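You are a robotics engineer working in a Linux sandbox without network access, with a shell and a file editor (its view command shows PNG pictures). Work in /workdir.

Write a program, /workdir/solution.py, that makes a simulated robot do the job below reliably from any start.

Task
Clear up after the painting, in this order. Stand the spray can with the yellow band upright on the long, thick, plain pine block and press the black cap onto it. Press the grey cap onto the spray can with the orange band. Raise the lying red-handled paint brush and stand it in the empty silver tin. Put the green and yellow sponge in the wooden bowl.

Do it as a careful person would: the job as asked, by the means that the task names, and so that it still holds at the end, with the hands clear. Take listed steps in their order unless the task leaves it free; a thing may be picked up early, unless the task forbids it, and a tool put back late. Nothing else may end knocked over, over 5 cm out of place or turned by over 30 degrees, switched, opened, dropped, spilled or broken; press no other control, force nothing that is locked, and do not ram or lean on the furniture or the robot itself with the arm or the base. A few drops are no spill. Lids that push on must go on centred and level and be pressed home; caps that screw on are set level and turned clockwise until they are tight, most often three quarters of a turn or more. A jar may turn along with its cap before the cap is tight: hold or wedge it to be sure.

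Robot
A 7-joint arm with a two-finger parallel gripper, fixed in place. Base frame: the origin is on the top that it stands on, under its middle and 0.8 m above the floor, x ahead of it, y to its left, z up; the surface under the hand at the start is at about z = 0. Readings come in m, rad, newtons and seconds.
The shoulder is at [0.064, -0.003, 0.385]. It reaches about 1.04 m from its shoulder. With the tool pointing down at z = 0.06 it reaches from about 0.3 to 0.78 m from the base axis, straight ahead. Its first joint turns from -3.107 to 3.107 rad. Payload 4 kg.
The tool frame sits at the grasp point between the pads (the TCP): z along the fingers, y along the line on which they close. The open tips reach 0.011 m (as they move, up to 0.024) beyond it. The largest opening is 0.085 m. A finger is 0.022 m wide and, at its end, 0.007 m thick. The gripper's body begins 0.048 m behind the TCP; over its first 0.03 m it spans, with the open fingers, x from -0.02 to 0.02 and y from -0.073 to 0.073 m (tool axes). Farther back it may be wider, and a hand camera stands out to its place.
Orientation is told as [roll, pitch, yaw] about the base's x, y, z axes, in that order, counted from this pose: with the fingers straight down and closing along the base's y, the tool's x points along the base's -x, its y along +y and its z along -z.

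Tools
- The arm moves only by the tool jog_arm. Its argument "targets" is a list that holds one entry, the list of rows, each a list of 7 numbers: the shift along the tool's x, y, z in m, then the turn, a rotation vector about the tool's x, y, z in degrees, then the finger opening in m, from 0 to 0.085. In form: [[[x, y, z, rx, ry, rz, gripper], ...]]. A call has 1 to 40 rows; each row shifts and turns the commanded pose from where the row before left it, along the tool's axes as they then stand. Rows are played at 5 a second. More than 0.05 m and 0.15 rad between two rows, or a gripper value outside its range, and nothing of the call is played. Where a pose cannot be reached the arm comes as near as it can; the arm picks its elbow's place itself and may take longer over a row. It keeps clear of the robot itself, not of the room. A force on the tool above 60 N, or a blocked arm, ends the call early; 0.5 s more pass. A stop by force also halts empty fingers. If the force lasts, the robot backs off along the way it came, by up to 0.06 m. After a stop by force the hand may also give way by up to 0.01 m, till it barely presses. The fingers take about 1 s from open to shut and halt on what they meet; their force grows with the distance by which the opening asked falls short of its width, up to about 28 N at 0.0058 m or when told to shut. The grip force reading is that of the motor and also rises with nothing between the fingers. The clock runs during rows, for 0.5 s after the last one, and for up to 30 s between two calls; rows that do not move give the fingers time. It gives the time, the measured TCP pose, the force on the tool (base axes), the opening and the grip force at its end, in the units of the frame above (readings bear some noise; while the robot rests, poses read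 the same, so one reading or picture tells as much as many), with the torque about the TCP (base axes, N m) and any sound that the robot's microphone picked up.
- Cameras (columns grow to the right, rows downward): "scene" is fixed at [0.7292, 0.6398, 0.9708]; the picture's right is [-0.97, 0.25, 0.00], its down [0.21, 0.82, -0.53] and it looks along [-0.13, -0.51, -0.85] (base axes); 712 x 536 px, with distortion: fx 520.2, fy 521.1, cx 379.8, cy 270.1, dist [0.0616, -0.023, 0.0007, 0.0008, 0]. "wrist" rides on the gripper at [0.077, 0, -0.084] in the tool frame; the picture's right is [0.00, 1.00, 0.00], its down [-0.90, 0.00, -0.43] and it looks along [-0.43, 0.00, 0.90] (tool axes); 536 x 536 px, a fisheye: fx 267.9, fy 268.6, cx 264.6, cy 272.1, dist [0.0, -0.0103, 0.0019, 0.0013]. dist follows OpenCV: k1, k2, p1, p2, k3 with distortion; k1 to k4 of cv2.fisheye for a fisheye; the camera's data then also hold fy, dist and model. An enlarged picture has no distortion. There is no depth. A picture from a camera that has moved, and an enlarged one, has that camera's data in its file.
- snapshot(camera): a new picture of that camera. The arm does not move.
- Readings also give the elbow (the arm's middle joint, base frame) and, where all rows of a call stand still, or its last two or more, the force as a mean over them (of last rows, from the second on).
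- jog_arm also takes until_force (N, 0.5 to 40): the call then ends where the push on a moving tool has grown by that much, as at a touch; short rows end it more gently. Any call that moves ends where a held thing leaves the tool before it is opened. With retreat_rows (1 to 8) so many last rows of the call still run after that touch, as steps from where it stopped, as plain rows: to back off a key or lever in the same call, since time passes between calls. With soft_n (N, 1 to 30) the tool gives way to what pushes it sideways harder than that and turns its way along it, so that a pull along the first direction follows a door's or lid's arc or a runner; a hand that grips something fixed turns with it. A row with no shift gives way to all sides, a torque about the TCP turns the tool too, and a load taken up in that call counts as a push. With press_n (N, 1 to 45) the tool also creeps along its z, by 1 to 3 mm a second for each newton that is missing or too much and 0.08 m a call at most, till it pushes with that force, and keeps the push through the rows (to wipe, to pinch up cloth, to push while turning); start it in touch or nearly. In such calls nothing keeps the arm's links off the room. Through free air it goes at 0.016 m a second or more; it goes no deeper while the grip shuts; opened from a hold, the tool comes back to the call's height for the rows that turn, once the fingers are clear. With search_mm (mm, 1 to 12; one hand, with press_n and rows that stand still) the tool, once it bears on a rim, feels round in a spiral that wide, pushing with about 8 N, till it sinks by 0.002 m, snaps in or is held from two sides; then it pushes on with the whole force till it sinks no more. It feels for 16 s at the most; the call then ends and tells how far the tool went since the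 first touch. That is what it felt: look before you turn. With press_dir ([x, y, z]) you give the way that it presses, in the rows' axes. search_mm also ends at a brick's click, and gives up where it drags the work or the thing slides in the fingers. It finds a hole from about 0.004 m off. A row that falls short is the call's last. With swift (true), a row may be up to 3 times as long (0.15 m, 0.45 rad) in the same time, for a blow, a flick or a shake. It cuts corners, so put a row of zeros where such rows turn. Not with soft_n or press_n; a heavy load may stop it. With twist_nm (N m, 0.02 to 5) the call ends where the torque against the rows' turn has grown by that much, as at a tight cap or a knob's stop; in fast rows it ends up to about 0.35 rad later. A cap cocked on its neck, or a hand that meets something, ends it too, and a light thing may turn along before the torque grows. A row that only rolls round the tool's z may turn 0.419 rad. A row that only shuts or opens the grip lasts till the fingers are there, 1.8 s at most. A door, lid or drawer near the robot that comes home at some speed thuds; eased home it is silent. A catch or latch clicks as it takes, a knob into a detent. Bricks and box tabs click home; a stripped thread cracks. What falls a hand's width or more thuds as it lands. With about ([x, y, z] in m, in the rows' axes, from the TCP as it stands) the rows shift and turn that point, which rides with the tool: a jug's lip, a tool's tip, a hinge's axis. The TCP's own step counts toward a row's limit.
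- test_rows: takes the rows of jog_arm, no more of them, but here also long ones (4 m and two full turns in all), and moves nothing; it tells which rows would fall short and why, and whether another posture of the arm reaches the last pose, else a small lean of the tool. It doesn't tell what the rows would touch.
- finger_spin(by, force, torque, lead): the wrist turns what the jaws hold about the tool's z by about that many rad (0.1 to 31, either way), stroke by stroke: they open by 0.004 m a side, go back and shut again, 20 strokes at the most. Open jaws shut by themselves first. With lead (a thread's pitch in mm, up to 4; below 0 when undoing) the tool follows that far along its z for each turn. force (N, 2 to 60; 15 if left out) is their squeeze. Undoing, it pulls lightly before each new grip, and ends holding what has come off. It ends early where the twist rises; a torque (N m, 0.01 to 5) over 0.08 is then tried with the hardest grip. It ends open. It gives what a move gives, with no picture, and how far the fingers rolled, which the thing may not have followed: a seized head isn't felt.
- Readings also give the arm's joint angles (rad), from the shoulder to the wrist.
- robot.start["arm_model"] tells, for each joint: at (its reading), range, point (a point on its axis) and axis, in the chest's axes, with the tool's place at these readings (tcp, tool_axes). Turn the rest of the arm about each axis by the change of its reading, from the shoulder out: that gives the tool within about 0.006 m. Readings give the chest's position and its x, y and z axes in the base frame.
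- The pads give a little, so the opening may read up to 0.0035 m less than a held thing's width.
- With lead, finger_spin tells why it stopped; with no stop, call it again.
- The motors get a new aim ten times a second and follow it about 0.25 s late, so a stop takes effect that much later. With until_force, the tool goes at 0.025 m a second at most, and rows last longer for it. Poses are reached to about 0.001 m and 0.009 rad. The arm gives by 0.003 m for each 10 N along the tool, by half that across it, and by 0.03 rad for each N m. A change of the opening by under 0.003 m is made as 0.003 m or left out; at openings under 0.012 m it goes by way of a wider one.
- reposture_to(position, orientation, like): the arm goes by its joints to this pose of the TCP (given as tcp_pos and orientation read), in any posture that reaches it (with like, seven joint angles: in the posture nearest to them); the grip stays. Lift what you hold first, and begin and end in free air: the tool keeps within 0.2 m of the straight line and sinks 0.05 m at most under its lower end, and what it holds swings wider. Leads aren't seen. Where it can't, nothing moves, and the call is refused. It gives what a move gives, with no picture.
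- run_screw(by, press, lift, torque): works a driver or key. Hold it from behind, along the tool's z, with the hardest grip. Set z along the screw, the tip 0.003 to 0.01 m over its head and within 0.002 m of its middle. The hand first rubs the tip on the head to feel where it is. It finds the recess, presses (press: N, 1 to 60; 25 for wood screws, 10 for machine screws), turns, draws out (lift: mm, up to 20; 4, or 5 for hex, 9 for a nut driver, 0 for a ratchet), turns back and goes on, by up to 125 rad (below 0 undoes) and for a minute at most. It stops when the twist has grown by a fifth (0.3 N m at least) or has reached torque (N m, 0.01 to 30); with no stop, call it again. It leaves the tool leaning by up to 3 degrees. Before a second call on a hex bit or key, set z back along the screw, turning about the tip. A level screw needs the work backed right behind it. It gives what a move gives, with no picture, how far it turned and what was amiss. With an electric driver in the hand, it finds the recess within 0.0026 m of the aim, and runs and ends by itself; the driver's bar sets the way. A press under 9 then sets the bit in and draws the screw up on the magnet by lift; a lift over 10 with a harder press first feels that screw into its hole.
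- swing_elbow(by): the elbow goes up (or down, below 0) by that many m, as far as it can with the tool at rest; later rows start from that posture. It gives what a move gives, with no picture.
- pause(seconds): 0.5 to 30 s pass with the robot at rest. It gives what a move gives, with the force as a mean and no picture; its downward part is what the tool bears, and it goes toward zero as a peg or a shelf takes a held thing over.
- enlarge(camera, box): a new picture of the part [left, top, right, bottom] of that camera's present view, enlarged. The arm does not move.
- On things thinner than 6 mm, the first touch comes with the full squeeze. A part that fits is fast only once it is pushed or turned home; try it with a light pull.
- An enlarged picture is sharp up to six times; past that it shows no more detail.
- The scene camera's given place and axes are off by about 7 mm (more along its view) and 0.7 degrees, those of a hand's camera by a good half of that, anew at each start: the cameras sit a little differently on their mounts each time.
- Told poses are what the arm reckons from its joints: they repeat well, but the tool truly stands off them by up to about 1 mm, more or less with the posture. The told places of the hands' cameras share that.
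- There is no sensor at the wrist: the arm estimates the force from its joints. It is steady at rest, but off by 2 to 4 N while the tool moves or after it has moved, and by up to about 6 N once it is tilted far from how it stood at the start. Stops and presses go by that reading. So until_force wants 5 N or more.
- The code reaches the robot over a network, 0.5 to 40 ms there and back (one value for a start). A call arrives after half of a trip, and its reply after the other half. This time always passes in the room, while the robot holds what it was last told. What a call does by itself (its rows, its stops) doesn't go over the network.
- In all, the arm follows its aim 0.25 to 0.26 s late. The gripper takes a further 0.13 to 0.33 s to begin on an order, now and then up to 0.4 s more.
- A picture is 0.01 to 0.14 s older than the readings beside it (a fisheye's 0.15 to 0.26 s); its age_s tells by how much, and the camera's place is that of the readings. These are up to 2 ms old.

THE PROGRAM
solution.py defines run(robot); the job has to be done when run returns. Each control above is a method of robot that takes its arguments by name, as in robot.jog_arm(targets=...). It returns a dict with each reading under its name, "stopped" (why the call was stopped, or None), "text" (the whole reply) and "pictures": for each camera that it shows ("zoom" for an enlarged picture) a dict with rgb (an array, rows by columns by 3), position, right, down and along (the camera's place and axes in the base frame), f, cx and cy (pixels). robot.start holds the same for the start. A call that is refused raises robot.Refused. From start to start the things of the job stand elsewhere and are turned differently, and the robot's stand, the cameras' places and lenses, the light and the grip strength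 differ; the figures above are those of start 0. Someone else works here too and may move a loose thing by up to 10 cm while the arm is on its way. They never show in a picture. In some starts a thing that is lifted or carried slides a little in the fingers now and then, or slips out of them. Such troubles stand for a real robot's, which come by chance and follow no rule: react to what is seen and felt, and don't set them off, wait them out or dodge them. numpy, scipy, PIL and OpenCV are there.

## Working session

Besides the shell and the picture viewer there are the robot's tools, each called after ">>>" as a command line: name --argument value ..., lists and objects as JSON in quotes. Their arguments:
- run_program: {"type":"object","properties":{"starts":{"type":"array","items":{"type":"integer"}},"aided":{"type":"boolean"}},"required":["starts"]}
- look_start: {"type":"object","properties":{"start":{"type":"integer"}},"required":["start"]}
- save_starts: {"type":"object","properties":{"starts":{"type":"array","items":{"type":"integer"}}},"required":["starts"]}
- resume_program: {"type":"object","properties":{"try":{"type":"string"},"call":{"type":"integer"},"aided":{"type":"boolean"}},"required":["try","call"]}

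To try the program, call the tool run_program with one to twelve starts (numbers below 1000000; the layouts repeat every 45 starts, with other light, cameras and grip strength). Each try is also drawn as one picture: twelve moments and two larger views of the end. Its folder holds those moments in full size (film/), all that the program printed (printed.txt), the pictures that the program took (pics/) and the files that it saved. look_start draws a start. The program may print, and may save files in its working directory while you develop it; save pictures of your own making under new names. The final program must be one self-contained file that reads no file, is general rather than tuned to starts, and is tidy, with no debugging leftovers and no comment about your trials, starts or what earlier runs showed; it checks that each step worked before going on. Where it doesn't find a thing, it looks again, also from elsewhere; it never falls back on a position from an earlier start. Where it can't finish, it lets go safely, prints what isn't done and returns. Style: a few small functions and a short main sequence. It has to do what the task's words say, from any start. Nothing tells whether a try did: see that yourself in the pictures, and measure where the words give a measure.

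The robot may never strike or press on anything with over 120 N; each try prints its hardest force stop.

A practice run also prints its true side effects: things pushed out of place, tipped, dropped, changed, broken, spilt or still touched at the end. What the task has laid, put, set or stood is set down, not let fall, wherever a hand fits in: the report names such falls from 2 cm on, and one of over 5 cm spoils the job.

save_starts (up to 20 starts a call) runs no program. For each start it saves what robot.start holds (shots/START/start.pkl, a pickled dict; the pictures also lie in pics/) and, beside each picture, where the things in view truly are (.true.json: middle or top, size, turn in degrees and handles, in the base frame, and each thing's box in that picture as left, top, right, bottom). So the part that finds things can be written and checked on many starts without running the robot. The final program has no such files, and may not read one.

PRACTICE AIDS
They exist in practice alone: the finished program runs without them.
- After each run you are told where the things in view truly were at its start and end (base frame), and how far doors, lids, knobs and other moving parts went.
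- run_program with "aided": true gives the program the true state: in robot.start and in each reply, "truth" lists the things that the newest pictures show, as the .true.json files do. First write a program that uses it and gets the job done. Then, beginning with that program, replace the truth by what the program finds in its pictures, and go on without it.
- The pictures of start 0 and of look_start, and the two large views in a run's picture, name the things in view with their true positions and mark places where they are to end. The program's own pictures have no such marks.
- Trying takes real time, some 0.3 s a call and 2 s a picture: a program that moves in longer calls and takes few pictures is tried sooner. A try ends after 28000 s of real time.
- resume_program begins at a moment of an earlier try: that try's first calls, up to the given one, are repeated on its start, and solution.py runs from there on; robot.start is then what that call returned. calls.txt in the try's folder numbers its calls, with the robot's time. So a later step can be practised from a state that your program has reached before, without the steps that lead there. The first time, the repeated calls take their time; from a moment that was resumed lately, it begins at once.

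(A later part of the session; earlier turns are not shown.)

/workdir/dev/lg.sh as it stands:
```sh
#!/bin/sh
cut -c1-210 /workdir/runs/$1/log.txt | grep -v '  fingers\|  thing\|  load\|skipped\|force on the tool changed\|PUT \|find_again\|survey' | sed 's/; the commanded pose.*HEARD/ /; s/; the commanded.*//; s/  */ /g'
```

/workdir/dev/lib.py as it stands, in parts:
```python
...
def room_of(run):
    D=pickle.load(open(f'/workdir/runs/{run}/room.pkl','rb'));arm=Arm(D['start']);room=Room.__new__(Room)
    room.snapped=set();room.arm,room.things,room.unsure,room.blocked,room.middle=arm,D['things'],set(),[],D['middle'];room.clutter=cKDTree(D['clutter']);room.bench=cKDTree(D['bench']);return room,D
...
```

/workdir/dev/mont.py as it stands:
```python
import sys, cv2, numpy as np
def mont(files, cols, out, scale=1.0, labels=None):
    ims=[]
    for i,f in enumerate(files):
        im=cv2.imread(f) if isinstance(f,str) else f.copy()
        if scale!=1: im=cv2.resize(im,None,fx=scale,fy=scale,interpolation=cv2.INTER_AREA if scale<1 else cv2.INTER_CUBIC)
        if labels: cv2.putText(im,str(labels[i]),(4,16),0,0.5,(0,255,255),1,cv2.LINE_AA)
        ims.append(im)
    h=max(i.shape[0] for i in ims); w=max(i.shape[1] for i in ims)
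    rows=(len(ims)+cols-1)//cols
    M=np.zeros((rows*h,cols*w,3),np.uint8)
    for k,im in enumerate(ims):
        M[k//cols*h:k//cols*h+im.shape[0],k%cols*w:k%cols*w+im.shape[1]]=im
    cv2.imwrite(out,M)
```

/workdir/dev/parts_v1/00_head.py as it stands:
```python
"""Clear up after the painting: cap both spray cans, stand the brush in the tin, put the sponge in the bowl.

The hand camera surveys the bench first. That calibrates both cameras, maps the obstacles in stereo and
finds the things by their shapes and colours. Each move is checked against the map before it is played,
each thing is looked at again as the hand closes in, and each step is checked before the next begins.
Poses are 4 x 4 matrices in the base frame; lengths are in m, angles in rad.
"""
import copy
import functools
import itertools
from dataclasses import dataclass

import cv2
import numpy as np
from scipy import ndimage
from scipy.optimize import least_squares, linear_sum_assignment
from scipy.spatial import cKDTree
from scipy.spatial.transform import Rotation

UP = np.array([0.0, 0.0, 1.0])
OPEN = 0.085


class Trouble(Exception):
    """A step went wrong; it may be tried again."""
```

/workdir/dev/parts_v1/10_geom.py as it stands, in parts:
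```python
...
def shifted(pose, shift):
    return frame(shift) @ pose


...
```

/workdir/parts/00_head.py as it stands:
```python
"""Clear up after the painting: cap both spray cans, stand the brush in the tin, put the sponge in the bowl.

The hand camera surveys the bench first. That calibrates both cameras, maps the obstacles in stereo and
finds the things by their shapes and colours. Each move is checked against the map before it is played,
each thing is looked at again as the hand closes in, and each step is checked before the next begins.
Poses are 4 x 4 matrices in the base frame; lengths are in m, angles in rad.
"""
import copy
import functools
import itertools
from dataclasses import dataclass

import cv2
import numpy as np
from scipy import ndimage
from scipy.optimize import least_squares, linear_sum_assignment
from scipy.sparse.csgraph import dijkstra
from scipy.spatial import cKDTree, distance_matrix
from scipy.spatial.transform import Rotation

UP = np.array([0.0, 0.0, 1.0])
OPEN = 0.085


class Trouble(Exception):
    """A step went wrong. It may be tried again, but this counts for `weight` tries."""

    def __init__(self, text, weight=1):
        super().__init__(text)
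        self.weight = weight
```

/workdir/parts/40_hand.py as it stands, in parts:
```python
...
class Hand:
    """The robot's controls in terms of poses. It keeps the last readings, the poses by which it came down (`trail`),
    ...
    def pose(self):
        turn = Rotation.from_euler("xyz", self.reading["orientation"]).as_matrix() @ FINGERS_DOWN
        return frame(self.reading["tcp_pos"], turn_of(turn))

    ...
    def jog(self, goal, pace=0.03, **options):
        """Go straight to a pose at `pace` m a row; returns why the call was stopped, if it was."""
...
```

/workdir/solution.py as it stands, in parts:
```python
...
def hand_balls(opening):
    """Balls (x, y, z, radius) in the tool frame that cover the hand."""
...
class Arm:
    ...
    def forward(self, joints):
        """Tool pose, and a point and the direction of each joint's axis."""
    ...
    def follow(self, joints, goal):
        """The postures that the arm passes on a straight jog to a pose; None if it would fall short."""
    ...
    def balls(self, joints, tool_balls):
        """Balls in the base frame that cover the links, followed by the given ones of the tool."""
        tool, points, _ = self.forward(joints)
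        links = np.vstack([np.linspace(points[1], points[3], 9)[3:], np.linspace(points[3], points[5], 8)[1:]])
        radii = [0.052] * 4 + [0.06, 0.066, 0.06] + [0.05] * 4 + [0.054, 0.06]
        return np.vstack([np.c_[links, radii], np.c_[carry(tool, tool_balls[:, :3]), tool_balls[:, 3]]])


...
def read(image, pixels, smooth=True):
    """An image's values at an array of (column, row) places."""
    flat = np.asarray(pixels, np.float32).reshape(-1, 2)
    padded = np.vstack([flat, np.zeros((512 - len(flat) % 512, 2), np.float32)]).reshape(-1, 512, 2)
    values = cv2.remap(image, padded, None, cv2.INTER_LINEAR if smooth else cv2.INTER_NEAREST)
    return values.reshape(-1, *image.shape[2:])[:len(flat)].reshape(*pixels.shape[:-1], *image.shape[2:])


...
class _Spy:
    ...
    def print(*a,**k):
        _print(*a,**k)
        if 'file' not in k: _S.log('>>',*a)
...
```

>>> run_program --starts '[105,103,108,109,110,111,112,113]' --aided true

```text
start 105: the program ran to its end; ended at 664 s after 503 calls; force stops 0; side effects: none; picture: runs/025_start105/film.png
truly, at the start (base frame, m): black spray paint can middle [0.591, 0.675, 0.089], turned -123.0 degrees; pine offcut middle [0.428, 0.35, 0.019], turned -51.0 degrees; gray primer spray can middle [0.482, 0.011, 0.089], turned -178.0 degrees; paint brush middle [0.634, 0.221, 0.008], turned -147.0 degrees; brush tin middle [0.904, 0.064, 0.055], turned 138.0 degrees; sponge middle [0.732, 0.4, 0.016]; wooden candy bowl middle [0.433, -0.15, 0.031], turned -117.0 degrees; lid middle [0.297, 0.057, 0.026], turned -135.0 degrees
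truly, at the end (base frame, m): black spray paint can middle [0.429, 0.347, 0.127], turned -161.0 degrees; pine offcut middle [0.428, 0.35, 0.019], turned -51.0 degrees; gray primer spray can middle [0.483, 0.008, 0.089], turned -178.0 degrees; paint brush middle [0.881, 0.07, 0.106], turned -15.0 degrees; brush tin middle [0.904, 0.064, 0.055], turned 137.0 degrees; sponge middle [0.431, -0.151, 0.037]; wooden candy bowl middle [0.432, -0.151, 0.031], turned -117.0 degrees; lid middle [0.483, 0.008, 0.173], turned -120.0 degrees; front clamp handle middle [0.169, -0.166, 0.24], turned to -0.0 degrees (shut -288.0, open 3600.0); handscrew jaw middle [0.235, -0.252, 0.236], slid to -0.0 (shut -0.004, open 0.05); lid middle [0.429, 0.347, 0.211], turned -141.0 degrees; wood shavings middle [0.216, -0.275, 0.264], turned -131.0 degrees; wood shavings middle [0.232, -0.291, 0.265], turned -129.0 degrees; wood shavings middle [0.205, -0.299, 0.265], turned -116.0 degrees; wooden handscrew clamp middle [0.297, -0.319, 0.236], turned -135.0 degrees; wood shavings middle [0.186, -0.318, 0.264], turned -131.0 degrees
truly, parts that move: paint cupboard door turns from 0 (shut) to 110 (open) degrees: 0 at the start, 0 to 0 on the way, 0 at the end; shop light switch turns from -25 (shut) to 25 (open) degrees: 25 at the start, 25 to 25 on the way, 25 at the end; front clamp handle turns from -288 (shut) to 3600 (open) degrees: -0 at the start, -0 to -0 on the way, -0 at the end; rear clamp handle turns from -288 (shut) to 3600 (open) degrees: -0 at the start, -0 to -0 on the way, -0 at the end; handscrew jaw slides from -4 (shut) to 50 (open) mm: -0 at the start, -0 to -0 on the way, -0 at the end
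brush: it slipped out of the fingers
backing out: stopped in row 1: the held thing left the tool; the commanded pose is now the measured one
sponge: things have moved
sponge: things have moved

start 103: the program ran to its end; ended at 682 s after 517 calls; force stops 0; side effects: none; picture: runs/025_start103/film.png
truly, at the start (base frame, m): black spray paint can middle [0.498, 0.579, 0.089], turned -144.0 degrees; pine offcut middle [0.329, 0.376, 0.019], turned 32.0 degrees; gray primer spray can middle [0.464, 0.109, 0.089], turned -163.0 degrees; paint brush middle [0.629, 0.308, 0.008], turned -45.0 degrees; brush tin middle [1.01, 0.121, 0.055], turned 65.0 degrees; sponge middle [0.693, 0.39, 0.016]; wooden candy bowl middle [0.421, -0.274, 0.031], turned -62.0 degrees; rear clamp handle middle [0.458, -0.3, 0.24], turned to -0.0 degrees (shut -288.0, open 3600.0); wooden handscrew clamp middle [0.297, -0.319, 0.236], turned -135.0 degrees; wood shavings middle [0.306, -0.338, 0.264], turned -128.0 degrees; handscrew jaw middle [0.235, -0.252, 0.236], slid to -0.0 (shut -0.004, open 0.05); wood shavings middle [0.232, -0.291, 0.265], turned -129.0 degrees; wood shavings middle [0.216, -0.275, 0.264], turned -131.0 degrees; wood shavings middle [0.205, -0.299, 0.265], turned -116.0 degrees; front clamp handle middle [0.169, -0.166, 0.24], turned to -0.0 degrees (shut -288.0, open 3600.0); wood shavings middle [0.205, -0.332, 0.265], turned -114.0 degrees
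truly, at the end (base frame, m): black spray paint can middle [0.33, 0.377, 0.127], turned -98.0 degrees; pine offcut middle [0.329, 0.376, 0.019], turned 32.0 degrees; gray primer spray can middle [0.464, 0.109, 0.089], turned -163.0 degrees; paint brush middle [1.009, 0.122, 0.114], turned 0.0 degrees; brush tin middle [1.01, 0.121, 0.055], turned 65.0 degrees; sponge middle [0.42, -0.277, 0.041]; wooden candy bowl middle [0.421, -0.273, 0.031], turned -62.0 degrees; rear clamp handle middle [0.458, -0.3, 0.24], turned to -0.0 degrees (shut -288.0, open 3600.0); wooden handscrew clamp middle [0.297, -0.319, 0.236], turned -135.0 degrees; thin twist bit middle [0.658, -0.12, 0.058], turned -135.0 degrees; handscrew jaw middle [0.235, -0.252, 0.236], slid to -0.0 (shut -0.004, open 0.05); bit stand middle [0.672, -0.106, 0.023], turned -135.0 degrees; thick twist bit middle [0.686, -0.092, 0.058], turned -135.0 degrees; wood shavings middle [0.232, -0.291, 0.265], turned -129.0 degrees; wood shavings middle [0.216, -0.275, 0.264], turned -131.0 degrees; wood shavings middle [0.205, -0.299, 0.265], turned -116.0 degrees
truly, parts that move: rear clamp handle turns from -288 (shut) to 3600 (open) degrees: -0 at the start, -0 to -0 on the way, -0 at the end; handscrew jaw slides from -4 (shut) to 50 (open) mm: -0 at the start, -0 to -0 on the way, -0 at the end; front clamp handle turns from -288 (shut) to 3600 (open) degrees: -0 at the start, -0 to -0 on the way, -0 at the end; shop light switch turns from -25 (shut) to 25 (open) degrees: 25 at the start, 25 to 25 on the way, 25 at the end; paint cupboard door turns from 0 (shut) to 110 (open) degrees: 0 at the start, 0 to 0 on the way, 0 at the end; sanding drawer slides from 0 (shut) to 360 (open) mm: 0 at the start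, 0 to 0 on the way, 0 at the end
brush: the tin isn't where it was

start 108: the program ran to its end; ended at 518 s after 403 calls; force stops 0; side effects: none; picture: runs/025_start108/film.png
truly, at the start (base frame, m): black spray paint can middle [0.712, 0.623, 0.089], turned -3.0 degrees; pine offcut middle [0.35, 0.199, 0.019], turned 98.0 degrees; gray primer spray can middle [0.501, 0.255, 0.089], turned -135.0 degrees; paint brush middle [0.65, 0.353, 0.008], turned -145.0 degrees; brush tin middle [0.689, 0.198, 0.055], turned -54.0 degrees; sponge middle [0.608, 0.487, 0.016]; wooden candy bowl middle [0.438, -0.237, 0.031], turned 56.0 degrees
truly, at the end (base frame, m): black spray paint can middle [0.346, 0.2, 0.127], turned -67.0 degrees; pine offcut middle [0.35, 0.199, 0.019], turned 98.0 degrees; gray primer spray can middle [0.501, 0.255, 0.089], turned -135.0 degrees; paint brush middle [0.677, 0.178, 0.106], turned 60.0 degrees; brush tin middle [0.689, 0.198, 0.055], turned -53.0 degrees; sponge middle [0.44, -0.236, 0.037]; wooden candy bowl middle [0.44, -0.236, 0.031], turned 56.0 degrees; rear clamp handle middle [0.458, -0.3, 0.24], turned to -0.0 degrees (shut -288.0, open 3600.0); thin twist bit middle [0.658, -0.12, 0.058], turned -135.0 degrees; wooden handscrew clamp middle [0.297, -0.319, 0.236], turned -135.0 degrees; thick twist bit middle [0.686, -0.092, 0.058], turned -135.0 degrees; bit stand middle [0.672, -0.106, 0.023], turned -135.0 degrees; medium forstner bit middle [0.714, -0.064, 0.058], turned -135.0 degrees; handscrew jaw middle [0.235, -0.252, 0.236], slid to -0.0 (shut -0.004, open 0.05); large forstner bit middle [0.742, -0.035, 0.058], turned -135.0 degrees; spare battery pack middle [0.743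, -0.318, 0.031], turned -115.0 degrees
truly, parts that move: front clamp handle turns from -288 (shut) to 3600 (open) degrees: -0 at the start, -0 to -0 on the way, -0 at the end; rear clamp handle turns from -288 (shut) to 3600 (open) degrees: -0 at the start, -0 to -0 on the way, -0 at the end; handscrew jaw slides from -4 (shut) to 50 (open) mm: -0 at the start, -0 to -0 on the way, -0 at the end; marking drawer slides from 0 (shut) to 360 (open) mm: 0 at the start, 0 to 0 on the way, 0 at the end; sanding drawer slides from 0 (shut) to 360 (open) mm: 0 at the start, 0 to 0 on the way, 0 at the end; paint cupboard door turns from 0 (shut) to 110 (open) degrees: 0 at the start, 0 to 0 on the way, 0 at the end
sponge: stopped in row 2: the arm was blocked (forearm on something outside); the commanded pose is now the measured one
backing out: stopped in row 3: the arm was blocked; the commanded pose is now the measured one
backing out: stopped in row 3: the arm was blocked (forearm on something outside); the commanded pose is now the measured one
backing out: stopped in row 3: the arm was blocked (forearm on something outside); the commanded pose is now the measured one
backing out: stopped in row 3: the arm was blocked (forearm on something outside); the commanded pose is now the measured one

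start 109: the program ran to its end; ended at 599 s after 474 calls; force stops 0; side effects: none; picture: runs/025_start109/film.png
truly, at the start (base frame, m): black spray paint can middle [0.665, 0.745, 0.089], turned 44.0 degrees; pine offcut middle [0.454, 0.321, 0.019], turned -17.0 degrees; gray primer spray can middle [0.558, 0.163, 0.089], turned -63.0 degrees; paint brush middle [0.716, 0.291, 0.008], turned 14.0 degrees; brush tin middle [0.903, 0.118, 0.055], turned 151.0 degrees; sponge middle [0.797, 0.453, 0.016]; wooden candy bowl middle [0.321, -0.045, 0.031], turned 136.0 degrees; rear clamp handle middle [0.528, -0.229, 0.24], turned to -0.0 degrees (shut -288.0, open 3600.0); shop light switch middle [0.504, -0.176, 0.58], turned to 25.0 degrees (shut -25.0, open 25.0); lid middle [0.438, 0.043, 0.026], turned -135.0 degrees; wooden handscrew clamp middle [0.368, -0.248, 0.236], turned -135.0 degrees; handscrew jaw middle [0.306, -0.181, 0.236], slid to -0.0 (shut -0.004, open 0.05); front clamp handle middle [0.24, -0.096, 0.24], turned to -0.0 degrees (shut -288.0, open 3600.0); thin twist bit middle [0.728, -0.049, 0.058], turned -135.0 degrees; thick twist bit middle [0.757, -0.021, 0.058], turned -135.0 degrees; medium forstner bit middle [0.785, 0.007, 0.058], turned -135.0 degrees
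truly, at the end (base frame, m): black spray paint can middle [0.456, 0.322, 0.127], turned -4.0 degrees; pine offcut middle [0.454, 0.321, 0.019], turned -17.0 degrees; gray primer spray can middle [0.558, 0.163, 0.089], turned -62.0 degrees; paint brush middle [0.914, 0.111, 0.114], turned -30.0 degrees; brush tin middle [0.903, 0.118, 0.055], turned 151.0 degrees; sponge middle [0.32, -0.046, 0.039]; wooden candy bowl middle [0.321, -0.045, 0.031], turned 136.0 degrees; front clamp handle middle [0.24, -0.096, 0.24], turned to -0.0 degrees (shut -288.0, open 3600.0); handscrew jaw middle [0.306, -0.181, 0.236], slid to -0.0 (shut -0.004, open 0.05); lid middle [0.558, 0.163, 0.173], turned -119.0 degrees; wooden handscrew clamp middle [0.368, -0.248, 0.236], turned -135.0 degrees; lid middle [0.456, 0.322, 0.211], turned -107.0 degrees; rear clamp handle middle [0.528, -0.229, 0.24], turned to -0.0 degrees (shut -288.0, open 3600.0); sanding drawer middle [0.414, 0.275, -0.142], slid to 0.0 (shut 0.0, open 0.36); marked pine slat middle [0.728, 0.12, 0.01], turned -135.0 degrees; bit stand middle [0.742, -0.035, 0.023], turned -135.0 degrees
truly, parts that move: rear clamp handle turns from -288 (shut) to 3600 (open) degrees: -0 at the start, -0 to -0 on the way, -0 at the end; shop light switch turns from -25 (shut) to 25 (open) degrees: 25 at the start, 25 to 25 on the way, 25 at the end; handscrew jaw slides from -4 (shut) to 50 (open) mm: -0 at the start, -0 to -0 on the way, -0 at the end; front clamp handle turns from -288 (shut) to 3600 (open) degrees: -0 at the start, -0 to -0 on the way, -0 at the end; paint cupboard door turns from 0 (shut) to 110 (open) degrees: 0 at the start, 0 to 0 on the way, 0 at the end; marking drawer slides from 0 (shut) to 360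 (open) mm: 0 at the start, 0 to 0 on the way, 0 at the end; sanding drawer slides from 0 (shut) to 360 (open) mm: 0 at the start, 0 to 0 on the way, 0 at the end
yellow can: stopped in row 5: the arm was blocked; the commanded pose is now the measured one
backing out: stopped in row 5: the arm was blocked; the commanded pose is now the measured one
backing out: stopped in row 5: the arm was blocked; the commanded pose is now the measured one
backing out: stopped in row 5: the arm was blocked; the commanded pose is now the measured one
backing out: stopped in row 5: the arm was blocked; the commanded pose is now the measured one
brush: the held thing left the tool; the commanded pose is now the measured one
brush: things have moved

start 110: the program ran to its end; ended at 508 s after 421 calls; force stops 0; side effects: none; picture: runs/025_start110/film.png
truly, at the start (base frame, m): black spray paint can middle [0.732, 0.65, 0.089], turned -54.0 degrees; pine offcut middle [0.498, 0.481, 0.019], turned 59.0 degrees; gray primer spray can middle [0.48, 0.149, 0.089], turned 44.0 degrees; paint brush middle [0.53, 0.345, 0.008], turned -145.0 degrees; brush tin middle [0.928, 0.102, 0.055], turned 143.0 degrees; sponge middle [0.765, 0.399, 0.016]; wooden candy bowl middle [0.547, -0.167, 0.031], turned -39.0 degrees; front clamp handle middle [0.24, -0.096, 0.24], turned to -0.0 degrees (shut -288.0, open 3600.0); rear clamp handle middle [0.528, -0.229, 0.24], turned to -0.0 degrees (shut -288.0, open 3600.0); handscrew jaw middle [0.306, -0.181, 0.236], slid to -0.0 (shut -0.004, open 0.05); lid middle [0.438, 0.043, 0.026], turned -135.0 degrees; wooden handscrew clamp middle [0.368, -0.248, 0.236], turned -135.0 degrees; wood shavings middle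 [0.287, -0.205, 0.264], turned -131.0 degrees; lid middle [0.368, 0.127, 0.026], turned -135.0 degrees; wood shavings middle [0.303, -0.22, 0.265], turned -129.0 degrees; wood shavings middle [0.377, -0.267, 0.264], turned -128.0 degrees
truly, at the end (base frame, m): black spray paint can middle [0.499, 0.482, 0.127], turned -55.0 degrees; pine offcut middle [0.498, 0.481, 0.019], turned 59.0 degrees; gray primer spray can middle [0.48, 0.149, 0.089], turned 44.0 degrees; paint brush middle [0.925, 0.103, 0.114], turned -1.0 degrees; brush tin middle [0.928, 0.102, 0.055], turned 143.0 degrees; sponge middle [0.546, -0.168, 0.037]; wooden candy bowl middle [0.547, -0.167, 0.031], turned -39.0 degrees; rear clamp handle middle [0.528, -0.229, 0.24], turned to -0.0 degrees (shut -288.0, open 3600.0); thin twist bit middle [0.728, -0.049, 0.058], turned -135.0 degrees; thick twist bit middle [0.757, -0.021, 0.058], turned -135.0 degrees; wooden handscrew clamp middle [0.368, -0.248, 0.236], turned -135.0 degrees; bit stand middle [0.742, -0.035, 0.023], turned -135.0 degrees; lid middle [0.48, 0.149, 0.173], turned -116.0 degrees; medium forstner bit middle [0.785, 0.007, 0.058], turned -135.0 degrees; handscrew jaw middle [0.306, -0.181, 0.236], slid to -0.0 (shut -0.004, open 0.05); large forstner bit middle [0.813, 0.036, 0.058], turned -135.0 degrees
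truly, parts that move: front clamp handle turns from -288 (shut) to 3600 (open) degrees: -0 at the start, -0 to -0 on the way, -0 at the end; rear clamp handle turns from -288 (shut) to 3600 (open) degrees: -0 at the start, -0 to -0 on the way, -0 at the end; handscrew jaw slides from -4 (shut) to 50 (open) mm: -0 at the start, -0 to -0 on the way, -0 at the end; paint cupboard door turns from 0 (shut) to 110 (open) degrees: 0 at the start, 0 to 0 on the way, 0 at the end; shop light switch turns from -25 (shut) to 25 (open) degrees: 25 at the start, 25 to 25 on the way, 25 at the end; marking drawer slides from 0 (shut) to 360 (open) mm: 0 at the start, 0 to 0 on the way, 0 at the end; sanding drawer slides from 0 (shut) to 360 (open) mm: 0 at the start, 0 to 0 on the way, 0 at the end

start 111: the program ran to its end; ended at 504 s after 394 calls; force stops 0; side effects: none; picture: runs/025_start111/film.png
truly, at the start (base frame, m): black spray paint can middle [0.617, 0.544, 0.089], turned 169.0 degrees; pine offcut middle [0.176, 0.254, 0.019], turned -160.0 degrees; gray primer spray can middle [0.404, 0.075, 0.089], turned 118.0 degrees; paint brush middle [0.405, 0.289, 0.008], turned -35.0 degrees; brush tin middle [1.044, 0.018, 0.055], turned -172.0 degrees; sponge middle [0.719, 0.207, 0.016]; wooden candy bowl middle [0.409, -0.206, 0.031], turned -11.0 degrees
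truly, at the end (base frame, m): black spray paint can middle [0.176, 0.254, 0.127], turned -110.0 degrees; pine offcut middle [0.176, 0.254, 0.019], turned -160.0 degrees; gray primer spray can middle [0.404, 0.076, 0.089], turned 118.0 degrees; paint brush middle [1.067, 0.02, 0.106], turned -176.0 degrees; brush tin middle [1.044, 0.018, 0.055], turned -173.0 degrees; sponge middle [0.412, -0.204, 0.037]; wooden candy bowl middle [0.411, -0.203, 0.031], turned -11.0 degrees; rear clamp handle middle [0.458, -0.3, 0.24], turned to -0.0 degrees (shut -288.0, open 3600.0); lid middle [0.404, 0.076, 0.173], turned -104.0 degrees; wooden handscrew clamp middle [0.297, -0.319, 0.236], turned -135.0 degrees; thin twist bit middle [0.658, -0.12, 0.058], turned -135.0 degrees; handscrew jaw middle [0.235, -0.252, 0.236], slid to -0.0 (shut -0.004, open 0.05); thick twist bit middle [0.686, -0.092, 0.058], turned -135.0 degrees; bit stand middle [0.672, -0.106, 0.023], turned -135.0 degrees; medium forstner bit middle [0.714, -0.064, 0.058], turned -135.0 degrees; front clamp handle middle [0.169, -0.166, 0.24], turned to -0.0 degrees (shut -288.0, open 3600.0)
truly, parts that move: paint cupboard door turns from 0 (shut) to 110 (open) degrees: 0 at the start, 0 to 0 on the way, 0 at the end; rear clamp handle turns from -288 (shut) to 3600 (open) degrees: -0 at the start, -0 to -0 on the way, -0 at the end; front clamp handle turns from -288 (shut) to 3600 (open) degrees: -0 at the start, -0 to -0 on the way, -0 at the end; shop light switch turns from -25 (shut) to 25 (open) degrees: 25 at the start, 25 to 25 on the way, 25 at the end; handscrew jaw slides from -4 (shut) to 50 (open) mm: -0 at the start, -0 to -0 on the way, -0 at the end; sanding drawer slides from 0 (shut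) to 360 (open) mm: 0 at the start, 0 to 0 on the way, 0 at the end

start 112: the program ran to its end; ended at 557 s after 418 calls; force stops 0; side effects: none; picture: runs/025_start112/film.png
truly, at the start (base frame, m): black spray paint can middle [0.774, -0.054, 0.089], turned 20.0 degrees; pine offcut middle [0.467, 0.033, 0.019], turned -16.0 degrees; gray primer spray can middle [0.567, -0.308, 0.089], turned -30.0 degrees; paint brush middle [0.703, -0.272, 0.008], turned -113.0 degrees; brush tin middle [0.692, -0.466, 0.055], turned -13.0 degrees; sponge middle [0.84, -0.214, 0.016]; wooden candy bowl middle [0.152, -0.283, 0.031], turned -96.0 degrees; lid middle [0.3, -0.17, 0.026], turned 180.0 degrees
truly, at the end (base frame, m): black spray paint can middle [0.467, 0.033, 0.127], turned 79.0 degrees; pine offcut middle [0.467, 0.033, 0.019], turned -16.0 degrees; gray primer spray can middle [0.567, -0.308, 0.089], turned -30.0 degrees; paint brush middle [0.694, -0.466, 0.114], turned 0.0 degrees; brush tin middle [0.692, -0.466, 0.055], turned -13.0 degrees; sponge middle [0.158, -0.285, 0.038]; wooden candy bowl middle [0.159, -0.285, 0.031], turned -96.0 degrees; lid middle [0.567, -0.308, 0.173], turned -165.0 degrees; rear clamp handle middle [0.161, -0.536, 0.24], turned to -0.0 degrees (shut -288.0, open 3600.0); thin twist bit middle [0.43, -0.55, 0.058], turned 180.0 degrees; handscrew jaw middle [0.038, -0.344, 0.236], slid to -0.0 (shut -0.004, open 0.05); front clamp handle middle [0.052, -0.238, 0.24], turned to -0.0 degrees (shut -288.0, open 3600.0); wooden handscrew clamp middle [0.034, -0.436, 0.236], turned 180.0 degrees; thick twist bit middle [0.47, -0.55, 0.058], turned 180.0 degrees; bit stand middle [0.45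, -0.55, 0.023], turned 180.0 degrees; marked pine slat middle [0.55, -0.43, 0.01], turned 180.0 degrees
truly, parts that move: front clamp handle turns from -288 (shut) to 3600 (open) degrees: -0 at the start, -0 to -0 on the way, -0 at the end; shop light switch turns from -25 (shut) to 25 (open) degrees: 25 at the start, 25 to 25 on the way, 25 at the end; paint cupboard door turns from 0 (shut) to 110 (open) degrees: 0 at the start, 0 to 0 on the way, 0 at the end; handscrew jaw slides from -4 (shut) to 50 (open) mm: -0 at the start, -0 to -0 on the way, -0 at the end; rear clamp handle turns from -288 (shut) to 3600 (open) degrees: -0 at the start, -0 to -0 on the way, -0 at the end; marking drawer slides from 0 (shut) to 360 (open) mm: 0 at the start, 0 to 0 on the way, 0 at the end; sanding drawer slides from 0 (shut) to 360 (open) mm: 0 at the start, 0 to 0 on the way, 0 at the end

start 113: the program ran to its end; ended at 585 s after 455 calls; force stops 0; side effects: none; picture: runs/025_start113/film.png
truly, at the start (base frame, m): black spray paint can middle [0.652, 0.259, 0.089], turned 138.0 degrees; pine offcut middle [0.296, 0.305, 0.019], turned -130.0 degrees; gray primer spray can middle [0.62, 0.138, 0.089], turned -24.0 degrees; paint brush middle [0.428, 0.226, 0.008], turned 47.0 degrees; brush tin middle [1.02, 0.123, 0.055], turned 42.0 degrees; sponge middle [0.715, 0.412, 0.016]; wooden candy bowl middle [0.424, -0.223, 0.031], turned 84.0 degrees
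truly, at the end (base frame, m): black spray paint can middle [0.294, 0.306, 0.127], turned 114.0 degrees; pine offcut middle [0.296, 0.305, 0.019], turned -130.0 degrees; gray primer spray can middle [0.62, 0.138, 0.089], turned -24.0 degrees; paint brush middle [0.997, 0.117, 0.106], turned 15.0 degrees; brush tin middle [1.02, 0.124, 0.055], turned 42.0 degrees; sponge middle [0.422, -0.228, 0.042]; wooden candy bowl middle [0.424, -0.223, 0.031], turned 84.0 degrees; rear clamp handle middle [0.458, -0.3, 0.24], turned to -0.0 degrees (shut -288.0, open 3600.0); wooden handscrew clamp middle [0.297, -0.319, 0.236], turned -135.0 degrees; thin twist bit middle [0.658, -0.12, 0.058], turned -135.0 degrees; thick twist bit middle [0.686, -0.092, 0.058], turned -135.0 degrees; handscrew jaw middle [0.235, -0.252, 0.236], slid to -0.0 (shut -0.004, open 0.05); bit stand middle [0.672, -0.106, 0.023], turned -135.0 degrees; medium forstner bit middle [0.714, -0.064, 0.058], turned -135.0 degrees; wood shavings middle [0.232, -0.291, 0.265], turned -129.0 degrees; wood shavings middle [0.216, -0.275, 0.264], turned -131.0 degrees
truly, parts that move: rear clamp handle turns from -288 (shut) to 3600 (open) degrees: -0 at the start, -0 to -0 on the way, -0 at the end; front clamp handle turns from -288 (shut) to 3600 (open) degrees: -0 at the start, -0 to -0 on the way, -0 at the end; shop light switch turns from -25 (shut) to 25 (open) degrees: 25 at the start, 25 to 25 on the way, 25 at the end; paint cupboard door turns from 0 (shut) to 110 (open) degrees: 0 at the start, 0 to 0 on the way, 0 at the end; handscrew jaw slides from -4 (shut) to 50 (open) mm: -0 at the start, -0 to -0 on the way, -0 at the end; sanding drawer slides from 0 (shut) to 360 (open) mm: 0 at the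 start, 0 to 0 on the way, 0 at the end
brush: things have moved
```

```bash
cd /workdir; awk '/TAKE sponge/{f=1} f{print}' runs/025_start108/log.txt | grep -v '  thing\|  load\|>>' | sed 's/; the commanded pose.*HEARD/ /' | cut -c1-190; echo; grep -v '  thing\|  load\|>>' runs/025_start109/log.txt | sed 's/; the commanded pose.*HEARD/ /' | cut -c1-190 | sed -n 2,20p; echo; awk '/TAKE brush/{f=1} f{print} /TAKE sponge/{exit}' runs/025_start103/log.txt | grep -v '  load\|thing brush' | cut -c1-150; dev/lg.sh 025_start105 | awk '/TAKE brush/{f=1} f{print}' | cut -c1-150
```

```text
[320 413s p106] TAKE sponge grip [1] 0.45 [ 0.51  1.38  0.    0.74 -0.59  1.   -1.46] [0.   0.   0.13]
[343 449s p114]   fingers 0.045 0.0464 6.7
[347 452s p116] BRING sponge bowl 1.6 [ 0.453 -0.235  0.049]
[370 476s p124] PUT sponge bowl 1.6 [-0.34  1.16  0.    1.3   0.33  1.19  0.39] [0.06 0.02 0.12]
[375 480s p126] jog_arm STOP stopped in row 2: the arm was blocked (forearm on something outside)  None [ 2.3 -0.8  1.3] [ 0.4746 -0.2237  0.1272] 0.046
[375 480s p126] RECOVER [ 0.475 -0.224  0.127]
[377 483s p126] jog_arm STOP stopped in row 3: the arm was blocked  None [ 0.9 -0.1  1.4] [ 0.4754 -0.2224  0.1285] 0.046
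[379 485s p126] jog_arm STOP stopped in row 3: the arm was blocked (forearm on something outside)  None [ 0.  -0.7  2.1] [ 0.4744 -0.2201  0.1302] 0.046
[381 488s p126] jog_arm STOP stopped in row 3: the arm was blocked (forearm on something outside)  None [ 2.3 -1.1  0.7] [ 0.4758 -0.2183  0.1331] 0.046
[383 491s p126] jog_arm STOP stopped in row 3: the arm was blocked (forearm on something outside)  None [ 1.3 -1.4  1.8] [ 0.477  -0.2178  0.1346] 0.046
[386 492s p128] BRING sponge bowl 1.31 [ 0.458 -0.227  0.057]
[387 494s p128] PUT sponge bowl 1.31 [-0.21  1.21  0.    1.26  0.48  1.29  0.45] [0.06 0.03 0.12]
[396 509s p132] let go [ 0.4575 -0.2259  0.0529] [ 2.5 -2.6  4.3] 0.046 [ 0.437  -0.2375  0.0215]
[400 517s p132] find_again sponge
[403 518s p134]   near sponge 0.52 err [-1.3  0.8  0.7] [0.02 0.   1.  ]
[403 518s p134] found sponge 0.53/0.54/0.45 shown 1.0/1.0 err [-1.3  0.8  0.7] [0.02 0.   1.  ]
[403 518s p134] end cpu 92

[94 105s p28] survey {'yellow can': [0.667, 0.746], 'orange can': [0.558, 0.163], 'black cap': [0.368, 0.127], 'grey cap': [0.439, 0.042], 'tin': [0.901, 0.118], 'bowl': [0.321, -0.047], 'bl
[94 105s p28] TAKE yellow can grip [0] 0.18 [ 0.93  1.52  0.    0.7  -0.48 -0.3   0.4 ] [0.   0.   0.18]
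[118 160s p38]   fingers 0.0 0.0655 35.5
[119 162s p38] jog_arm STOP stopped in row 5: the arm was blocked  None [-4.9  2.2 -5.5] [0.6571 0.7348 0.1068] 0.0655
[119 162s p38] RECOVER [0.657 0.735 0.107]
[121 165s p38] jog_arm STOP stopped in row 5: the arm was blocked  None [-5.1  0.7 -4.7] [0.6575 0.7339 0.1067] 0.0655
[123 169s p38] jog_arm STOP stopped in row 5: the arm was blocked  None [-5.5  2.4 -4.4] [0.6567 0.7343 0.1068] 0.0655
[125 172s p38] jog_arm STOP stopped in row 5: the arm was blocked  None [-6.5  1.1 -5.3] [0.6574 0.7341 0.1079] 0.0655
[127 176s p38] jog_arm STOP stopped in row 5: the arm was blocked  None [-4.9  0.4 -5. ] [0.6566 0.7345 0.108 ] 0.0655
[130 177s p40] BRING yellow can block 0.78 [0.45  0.321 0.141]
[144 195s p44] PUT yellow can block 0.78 [ 1.26  1.1   0.    2.13 -1.26 -1.19 -0.09] [0.  0.  0.1]
[157 209s p50] jog_arm STOP stopped in row 18: the force on the tool changed by as much as was asked  None [-4.9  2.6 -4.9] [0.4486 0.3215 0.1432] 0.0655
[157 209s p50] let go [0.4486 0.3215 0.1432] [-4.9  2.6 -4.9] 0.0655 [0.4553 0.3212 0.0375]
[161 215s p50] find_again yellow can
[164 216s p52]   near yellow can 0.53 err [-0.6 -1.7 -0.3] [0. 0. 1.]
[164 216s p52] found yellow can 0.53/0.53/0.33 shown 0.9/0.4 err [-0.6 -1.7 -0.3] [0. 0. 1.]
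[164 216s p52] TAKE black cap grip [0] 0.14 [ 0.39  0.87  0.    2.23 -0.    0.03 -0.39] [0.   0.   0.14]
[186 242s p60]   fingers 0.0 0.0659 35.6
[190 245s p62] BRING black cap yellow can 0.48 [0.452 0.32  0.216]

[257 322s p80] TAKE brush grip [3, 19] 0.46 [0.65 1.19 0.   1.11 0.27 0.83 1.52] [0.   0.   0.12]
[278 357s p88]   fingers 0 0.0268 44.2
[282 359s p90] BRING brush tin 1.28 [0.993 0.122 0.146]
[287 365s p92]   thing tin 0.60/0.07/0.60 shown 0.0/0.8 err [-0.3  0.8  0. ]
[293 372s p94] >> brush: the tin isn't where it was
[293 372s p94] RECOVER [0.891 0.384 0.19 ]
[297 375s p96] BRING brush None 1.17 [0.527 0.245 0.025]
[310 404s p100] PUT brush None 1.17 [0.55 0.99 0.   1.72 0.39 0.31 2.07] [0.  0.  0.1]
[319 414s p104] jog_arm STOP stopped in row 18: the force on the tool changed by as much as was asked; the commanded pose now lies on the row's line, 
[319 414s p104] let go [0.5273 0.2458 0.0268] [-1.1  1.2  1.3] 0.0264 [0.5605 0.2408 0.001 ]
[323 420s p104] find_again tin
[329 428s p106]   near tin 0.65 err [0.7 0.6 0. ] [0. 0. 1.]
[329 428s p106] found tin 0.62/0.59/0.57 shown 1.0/1.0 err [0.7 0.6 0. ] [0. 0. 1.]
[329 428s p106] find_again brush
[332 430s p108]   near brush 0.62 err [-0.6 -0.5 -0.5] [0. 0. 1.]
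[332 430s p108] found brush 0.59/0.07/0.59 shown 0.0/1.0 err [-0.6 -0.5 -0.5] [0. 0. 1.]
[332 430s p108] TAKE brush grip [3, 19] 0.44 [0.56 0.98 0.   1.74 0.46 0.3  2.  ] [0.   0.   0.12]
[353 465s p116]   fingers 0 0.0252 43.7
[357 468s p118] BRING brush tin 1.32 [0.992 0.122 0.15 ]
[362 474s p120]   thing tin 0.58/0.07/0.58 shown 0.0/1.0 err [0.7 0.6 0. ]
[367 480s p122]   thing tin 0.59/0.07/0.59 shown 0.0/0.9 err [0.7 0.6 0. ]
[372 484s p124]   thing tin 0.57/0.07/0.57 shown 0.0/1.0 err [0.7 0.6 0. ]
[378 492s p126]   thing tin 0.57/0.07/0.57 shown 0.0/1.0 err [0.7 0.6 0. ]
[383 497s p128]   thing tin 0.53/0.07/0.53 shown 0.0/1.0 err [0.7 0.6 0. ]
[384 500s p128] PUT brush tin 1.32 [ 0.19  1.45  0.    0.9  -0.33 -0.61  0.24] [-0.14 -0.    0.15]
[388 502s p130]   thing tin 0.54/0.07/0.54 shown 0.0/1.0 err [0.7 0.6 0. ]
[392 508s p132]   thing tin 0.50/0.07/0.50 shown 0.0/1.0 err [0.7 0.6 0. ]
[396 512s p134]   thing tin 0.25/0.07/0.25 shown 0.0/0.8 err [0.7 0.6 0. ]
[397 522s p134] let go [0.9924 0.122  0.1527] [-0.5  2.1  2.5] 0.0248 [1.0198 0.1219 0.1156]
[402 534s p134] find_again brush
[405 535s p136]   near brush 0.5 err [-1.7  0.5  0.5] [-1.    0.01 -0.03]
[405 535s p136] found brush 0.50/0.46/0.48 shown 1.0/1.0 err [-1.7  0.5  0.5] [-1.    0.01 -0.03]
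[405 535s p136] TAKE sponge grip [3] 0.37 [ 0.46  1.37  0.    0.68 -0.25  0.97 -2.05] [0.   0.   0.13]
[283 348s p90] TAKE brush grip [1, 17] 0.28 [0.38 1.24 0. 0.97 0. 0.93 0.21] [0. 0. 0.12]
[308 374s p100] >> brush: it slipped out of the fingers
[308 374s p100] RECOVER [0.666 0.24 0.061]
[309 376s p100] LOST brush [0.666 0.24 0.06 ]
[310 376s p100] jog_arm STOP stopped in row 1: the held thing left the tool None [-0.8 -1.3 -0.9] [0.6664 0.2403 0.0613] 0.0
[310 376s p100] >> backing out: stopped in row 1: the held thing left the tool
[315 382s p102] near brush 0.68 err [ 1.7 -0.6 -0.5] [0. 0. 1.]
[320 388s p104] near brush 0.7 err [ 1.7 -0.7 -0.5] [0. 0. 1.]
[320 388s p104] found brush 0.68/0.62/0.65 shown 1.0/1.0 err [ 1.7 -0.7 -0.5] [0. 0. 1.]
[320 388s p104] TAKE brush grip [7, 23] 0.41 [ 0.36 1.13 0. 1.28 -0.08 0.54 0.29] [0. 0. 0.12]
[347 414s p116] BRING brush tin 0.86 [0.884 0.068 0.146]
[374 454s p126] let go [0.8887 0.0662 0.1468] [1. 0.6 2.6] 0.024 [0.915 0.0593 0.1141]
[382 465s p128] near brush 0.54 err [-1.2 -4. -2.1] [-0.93 -0.07 -0.37]
[382 465s p128] found brush 0.55/0.07/0.55 shown 0.0/1.0 err [-1.2 -4. -2.1] [-0.93 -0.07 -0.37]
[382 465s p128] DRAW [ 0. -0.05 0. ]
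[405 504s p136] near sponge 0.65 err [ 0.4 -0.7 0. ] [0. 0. 1.]
[405 504s p136] found sponge 0.62/0.59/0.57 shown 1.0/1.0 err [ 0.4 -0.7 0. ] [0. 0. 1.]
[405 504s p136] TAKE sponge grip [1] 0.66 [0.69 1.48 0. 0.49 0.55 1.13 1.54] [0. 0. 0.13]
[430 541s p146] BRING sponge bowl 1.29 [ 0.438 -0.147 0.064]
[437 550s p148] >> sponge: things have moved
[437 550s p148] RECOVER [0.634 0.199 0.075]
[441 554s p150] BRING sponge bowl 2.09 [ 0.301 -0.13 0.056]
[450 564s p154] >> sponge: things have moved
[450 564s p154] RECOVER [0.386 0.109 0.073]
[454 567s p156] BRING sponge bowl 1.15 [ 0.438 -0.148 0.064]
[472 594s p162] let go [ 0.4367 -0.1482 0.0591] [-1.5 0.7 2.8] 0.0472 [ 0.4311 -0.1536 0.0202]
[479 602s p164] near sponge 0.35 err [ 1.4 -0.7 1.5] [ 0.03 -0.01 1. ]
[485 613s p166] near sponge 0.36 err [-0.9 -2.1 -1.8] [-0.04 -0.01 1. ]
[493 633s p168] near sponge 0.37 err [ 0.2 -1.1 -0.3] [-0.02 -0.02 1. ]
[503 664s p170] near sponge 0.38 err [ 0.4 -1. -0.4] [-0.02 -0.02 1. ]
[503 664s p170] found sponge 0.38/0.51/0.21 shown 1.0/1.0 err [ 0.4 -1. -0.4] [-0.02 -0.02 1. ]
[503 664s p170] end cpu 159
```

```bash
cd /workdir; cat parts/00_head.py parts/10_geom.py parts/20_arm.py parts/25_shape.py parts/30_view.py parts/40_hand.py > solution.py; cat >> solution.py <<'E'

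np.set_printoptions(precision=3,suppress=True,linewidth=200)
def run(robot):
    h=Hand.__new__(Hand);h.robot=robot;h.reading=robot.pause(seconds=.5);h.asked=0.0;h.load=None
    print(h.joints,h.pose[:3,3],h.reading['elbow'])
    d=h.pose[:3,:3].T@(0.007*UP)
    print(robot.test_rows(targets=[[[*d.tolist(),0,0,0,0]]*5])['text'][:400])
    g=shifted(h.pose,.035*UP)
    h.jog(g,pace=.008);print(h.reading['text'][:500]);print(h.joints,h.pose[:3,3])
    h.jog(g,pace=.03);print(h.reading['stopped'],h.joints,h.pose[:3,3])
    h.jog(shifted(g,[-.02,-.02,0]),pace=.008);print(h.reading['stopped'],h.joints,h.pose[:3,3])
E
```

```text
(no output)
```

>>> resume_program --try "025_start109" --call 118 --aided true

```text
start 109: the program ran to its end; ended at 166 s after 5 calls; force stops 0; side effects: black spray paint is still touched; picture: runs/026_start109/film.png
truly, at the start (base frame, m): black spray paint can middle [0.665, 0.745, 0.089], turned 44.0 degrees; pine offcut middle [0.454, 0.321, 0.019], turned -17.0 degrees; gray primer spray can middle [0.558, 0.163, 0.089], turned -63.0 degrees; paint brush middle [0.716, 0.291, 0.008], turned 14.0 degrees; brush tin middle [0.903, 0.118, 0.055], turned 151.0 degrees; sponge middle [0.797, 0.453, 0.016]; wooden candy bowl middle [0.321, -0.045, 0.031], turned 136.0 degrees; rear clamp handle middle [0.528, -0.229, 0.24], turned to -0.0 degrees (shut -288.0, open 3600.0); shop light switch middle [0.504, -0.176, 0.58], turned to 25.0 degrees (shut -25.0, open 25.0); lid middle [0.438, 0.043, 0.026], turned -135.0 degrees; wooden handscrew clamp middle [0.368, -0.248, 0.236], turned -135.0 degrees; handscrew jaw middle [0.306, -0.181, 0.236], slid to -0.0 (shut -0.004, open 0.05); front clamp handle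 middle [0.24, -0.096, 0.24], turned to -0.0 degrees (shut -288.0, open 3600.0); thin twist bit middle [0.728, -0.049, 0.058], turned -135.0 degrees; thick twist bit middle [0.757, -0.021, 0.058], turned -135.0 degrees; medium forstner bit middle [0.785, 0.007, 0.058], turned -135.0 degrees
truly, at the end (base frame, m): black spray paint can middle [0.644, 0.725, 0.122], turned 43.0 degrees; pine offcut middle [0.454, 0.321, 0.019], turned -17.0 degrees; gray primer spray can middle [0.558, 0.163, 0.089], turned -63.0 degrees; paint brush middle [0.716, 0.291, 0.008], turned 14.0 degrees; sponge middle [0.797, 0.453, 0.016]; wooden candy bowl middle [0.321, -0.045, 0.031], turned 136.0 degrees; sanding block middle [0.863, 0.58, 0.015], turned -125.0 degrees; marking drawer middle [0.839, 0.701, -0.142], slid to 0.0 (shut 0.0, open 0.36); wooden ghost middle [0.958, 0.909, 0.019], turned -135.0 degrees; felt polishing block middle [0.954, 0.502, 0.014], turned -120.0 degrees; glued pine slat middle [1.046, 0.608, 0.01], turned -135.0 degrees
truly, parts that move: rear clamp handle turns from -288 (shut) to 3600 (open) degrees: -0 at the start, -0 to -0 on the way, -0 at the end; shop light switch turns from -25 (shut) to 25 (open) degrees: 25 at the start, 25 to 25 on the way, 25 at the end; handscrew jaw slides from -4 (shut) to 50 (open) mm: -0 at the start, -0 to -0 on the way, -0 at the end; front clamp handle turns from -288 (shut) to 3600 (open) degrees: -0 at the start, -0 to -0 on the way, -0 at the end; paint cupboard door turns from 0 (shut) to 110 (open) degrees: 0 at the start, 0 to 0 on the way, 0 at the end; marking drawer slides from 0 (shut) to 360 (open) mm: 0 at the start, 0 to 0 on the way, 0 at the end
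[ 0.93   1.513 -0.003  0.716 -0.464 -0.312  0.394] [0.662 0.741 0.105] [0.3151, 0.3341, 0.409]
every row is in reach
time: 162.7
tcp_pos: [0.6569, 0.7348, 0.1064]
orientation: [0.018, 1.164, -2.341]
ft_force: [-5.6, 2.3, -6.4]
wrist_torque: [-0.18, -0.57, -1.04]
opening: 0.0655
grasp_force: 35.5
joint angles: [0.937, 1.475, 0.016, 0.768, -0.485, -0.291, 0.4]
elbow: [0.312, 0.3343, 0.425]
joints allow a turn about the tool's z of: [5.76, -6.283]
chest position: [-0.0001, -0.0002, 0.3849]
chest axes: [[1.0, 0.0, -0.0001], [0.0, 1.0, -0.0001], [0.0001, 0.0001, 1.0]]
stops so far: 1
stopped in row 5: the arm was b
[ 0.937  1.475  0.016  0.768 -0.485 -0.291  0.4  ] [0.657 0.735 0.106]
stopped in row 2: the arm was blocked; the commanded pose is now the measured one [ 0.935  1.473  0.014  0.773 -0.476 -0.297  0.391] [0.657 0.735 0.108]
None [ 0.92   1.374 -0.049  0.958 -0.382 -0.417  0.344] [0.641 0.721 0.138]
```

```bash
cd /workdir; sed -n '366,376p' runs/025_start108/calls.txt | tr '\n' ';'; sed -i '/^np.set_printoptions/,$d' solution.py; cat >> solution.py <<'E'
np.set_printoptions(precision=3,suppress=True,linewidth=200)
def run(robot):
    h=Hand.__new__(Hand);h.robot=robot;h.reading=robot.pause(seconds=.5);h.asked=0.045;h.load=None
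    print(h.joints,h.pose[:3,3],h.reading['elbow'])
    h.jog(shifted(h.pose,np.array([.453,-.235,.104])-h.pose[:3,3]),until_force=9);print(h.reading['stopped'],h.joints,h.pose[:3,3],h.reading['elbow'])
    robot.snapshot(camera='scene')
E
cat > dev/c108.py <<'E'
exec(open('/workdir/dev/lib.py').read())
R,D=room_of('025_start108');a=R.arm
for q in ([-0.34,1.16,0,1.3,0.33,1.19,0.39],):
    q=np.array(q);p=a.forward(q)[0]
    for s in ([0,0,0],[0,0,.055],[.03,.01,.09],[.06,.02,.12]):
        j=a.follow(q,shifted(p,s))[-1];B=a.balls(j,hand_balls(.045));d,i=R.clutter.query(B[:,:3]);c=d-B[:,3];k=c[:13].argmin()
        print(s,j.round(2),k,c[k].round(3),B[k].round(3),R.clutter.data[i[k]].round(3),a.forward(j)[1][3].round(3))
E
python3 dev/c108.py
```

```text
366 473.3 s reposture_to;367 474.4 s pause;368 474.4 s snapshot;369 474.4 s snapshot;370 476.4 s reposture_to;371 477.2 s jog_arm;372 478.2 s pause;373 478.3 s snapshot;374 478.3 s snapshot;375 480.2 s jog_arm;376 481.8 s pause;[0, 0, 0] [-0.34  1.16  0.    1.3   0.33  1.19  0.39] 0 0.049 [ 0.195 -0.053  0.448  0.052] [ 0.108 -0.014  0.415] [ 0.422 -0.134  0.553]
[0, 0, 0.055] [-0.34  1.06 -0.01  1.32  0.33  1.27  0.41] 0 0.048 [ 0.188 -0.051  0.462  0.052] [ 0.108 -0.014  0.415] [ 0.404 -0.128  0.591]
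[0.03, 0.01, 0.09] [-0.32  1.05 -0.02  1.2   0.31  1.4   0.43] 0 0.048 [ 0.188 -0.047  0.464  0.052] [ 0.108 -0.014  0.415] [ 0.404 -0.118  0.596]
[0.06, 0.02, 0.12] [-0.29  1.06 -0.02  1.06  0.29  1.53  0.44] 0 0.047 [ 0.19  -0.044  0.462  0.052] [ 0.108 -0.014  0.415] [ 0.41  -0.109  0.592]
```

>>> resume_program --try "025_start108" --call 374 --aided true

```text
start 108: the program ran to its end; ended at 482 s after 3 calls; force stops 0; side effects: sponge is still touched; picture: runs/027_start108/film.png
truly, at the start (base frame, m): black spray paint can middle [0.712, 0.623, 0.089], turned -3.0 degrees; pine offcut middle [0.35, 0.199, 0.019], turned 98.0 degrees; gray primer spray can middle [0.501, 0.255, 0.089], turned -135.0 degrees; paint brush middle [0.65, 0.353, 0.008], turned -145.0 degrees; brush tin middle [0.689, 0.198, 0.055], turned -54.0 degrees; sponge middle [0.608, 0.487, 0.016]; wooden candy bowl middle [0.438, -0.237, 0.031], turned 56.0 degrees
truly, at the end (base frame, m): black spray paint can middle [0.346, 0.2, 0.127], turned -67.0 degrees; pine offcut middle [0.35, 0.199, 0.019], turned 98.0 degrees; gray primer spray can middle [0.501, 0.255, 0.089], turned -135.0 degrees; paint brush middle [0.677, 0.178, 0.106], turned 60.0 degrees; brush tin middle [0.689, 0.198, 0.055], turned -53.0 degrees; sponge middle [0.441, -0.246, 0.093]; wooden candy bowl middle [0.438, -0.237, 0.031], turned 56.0 degrees; rear clamp handle middle [0.458, -0.3, 0.24], turned to -0.0 degrees (shut -288.0, open 3600.0); wooden handscrew clamp middle [0.297, -0.319, 0.236], turned -135.0 degrees; thin twist bit middle [0.658, -0.12, 0.058], turned -135.0 degrees; handscrew jaw middle [0.235, -0.252, 0.236], slid to -0.0 (shut -0.004,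 open 0.05); bit stand middle [0.672, -0.106, 0.023], turned -135.0 degrees; drill press cord middle [0.447, -0.48, 0.261]; thick twist bit middle [0.686, -0.092, 0.058], turned -135.0 degrees; spare battery pack middle [0.743, -0.318, 0.031], turned -115.0 degrees; medium forstner bit middle [0.714, -0.064, 0.058], turned -135.0 degrees
truly, parts that move: front clamp handle turns from -288 (shut) to 3600 (open) degrees: -0 at the start, -0 to -0 on the way, -0 at the end; rear clamp handle turns from -288 (shut) to 3600 (open) degrees: -0 at the start, -0 to -0 on the way, -0 at the end; handscrew jaw slides from -4 (shut) to 50 (open) mm: -0 at the start, -0 to -0 on the way, -0 at the end; marking drawer slides from 0 (shut) to 360 (open) mm: 0 at the start, 0 to 0 on the way, 0 at the end; sanding drawer slides from 0 (shut) to 360 (open) mm: 0 at the start, 0 to 0 on the way, 0 at the end; paint cupboard door turns from 0 (shut) to 110 (open) degrees: 0 at the start, 0 to 0 on the way, 0 at the end
[-0.307  1.051 -0.005  1.194  0.298  1.4    0.443] [ 0.482 -0.224  0.136] [0.4061, -0.1163, 0.5941]
None [-0.347  1.047  0.007  1.304  0.316  1.274  0.438] [ 0.455 -0.242  0.111] [0.4011, -0.1291, 0.5951]
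```

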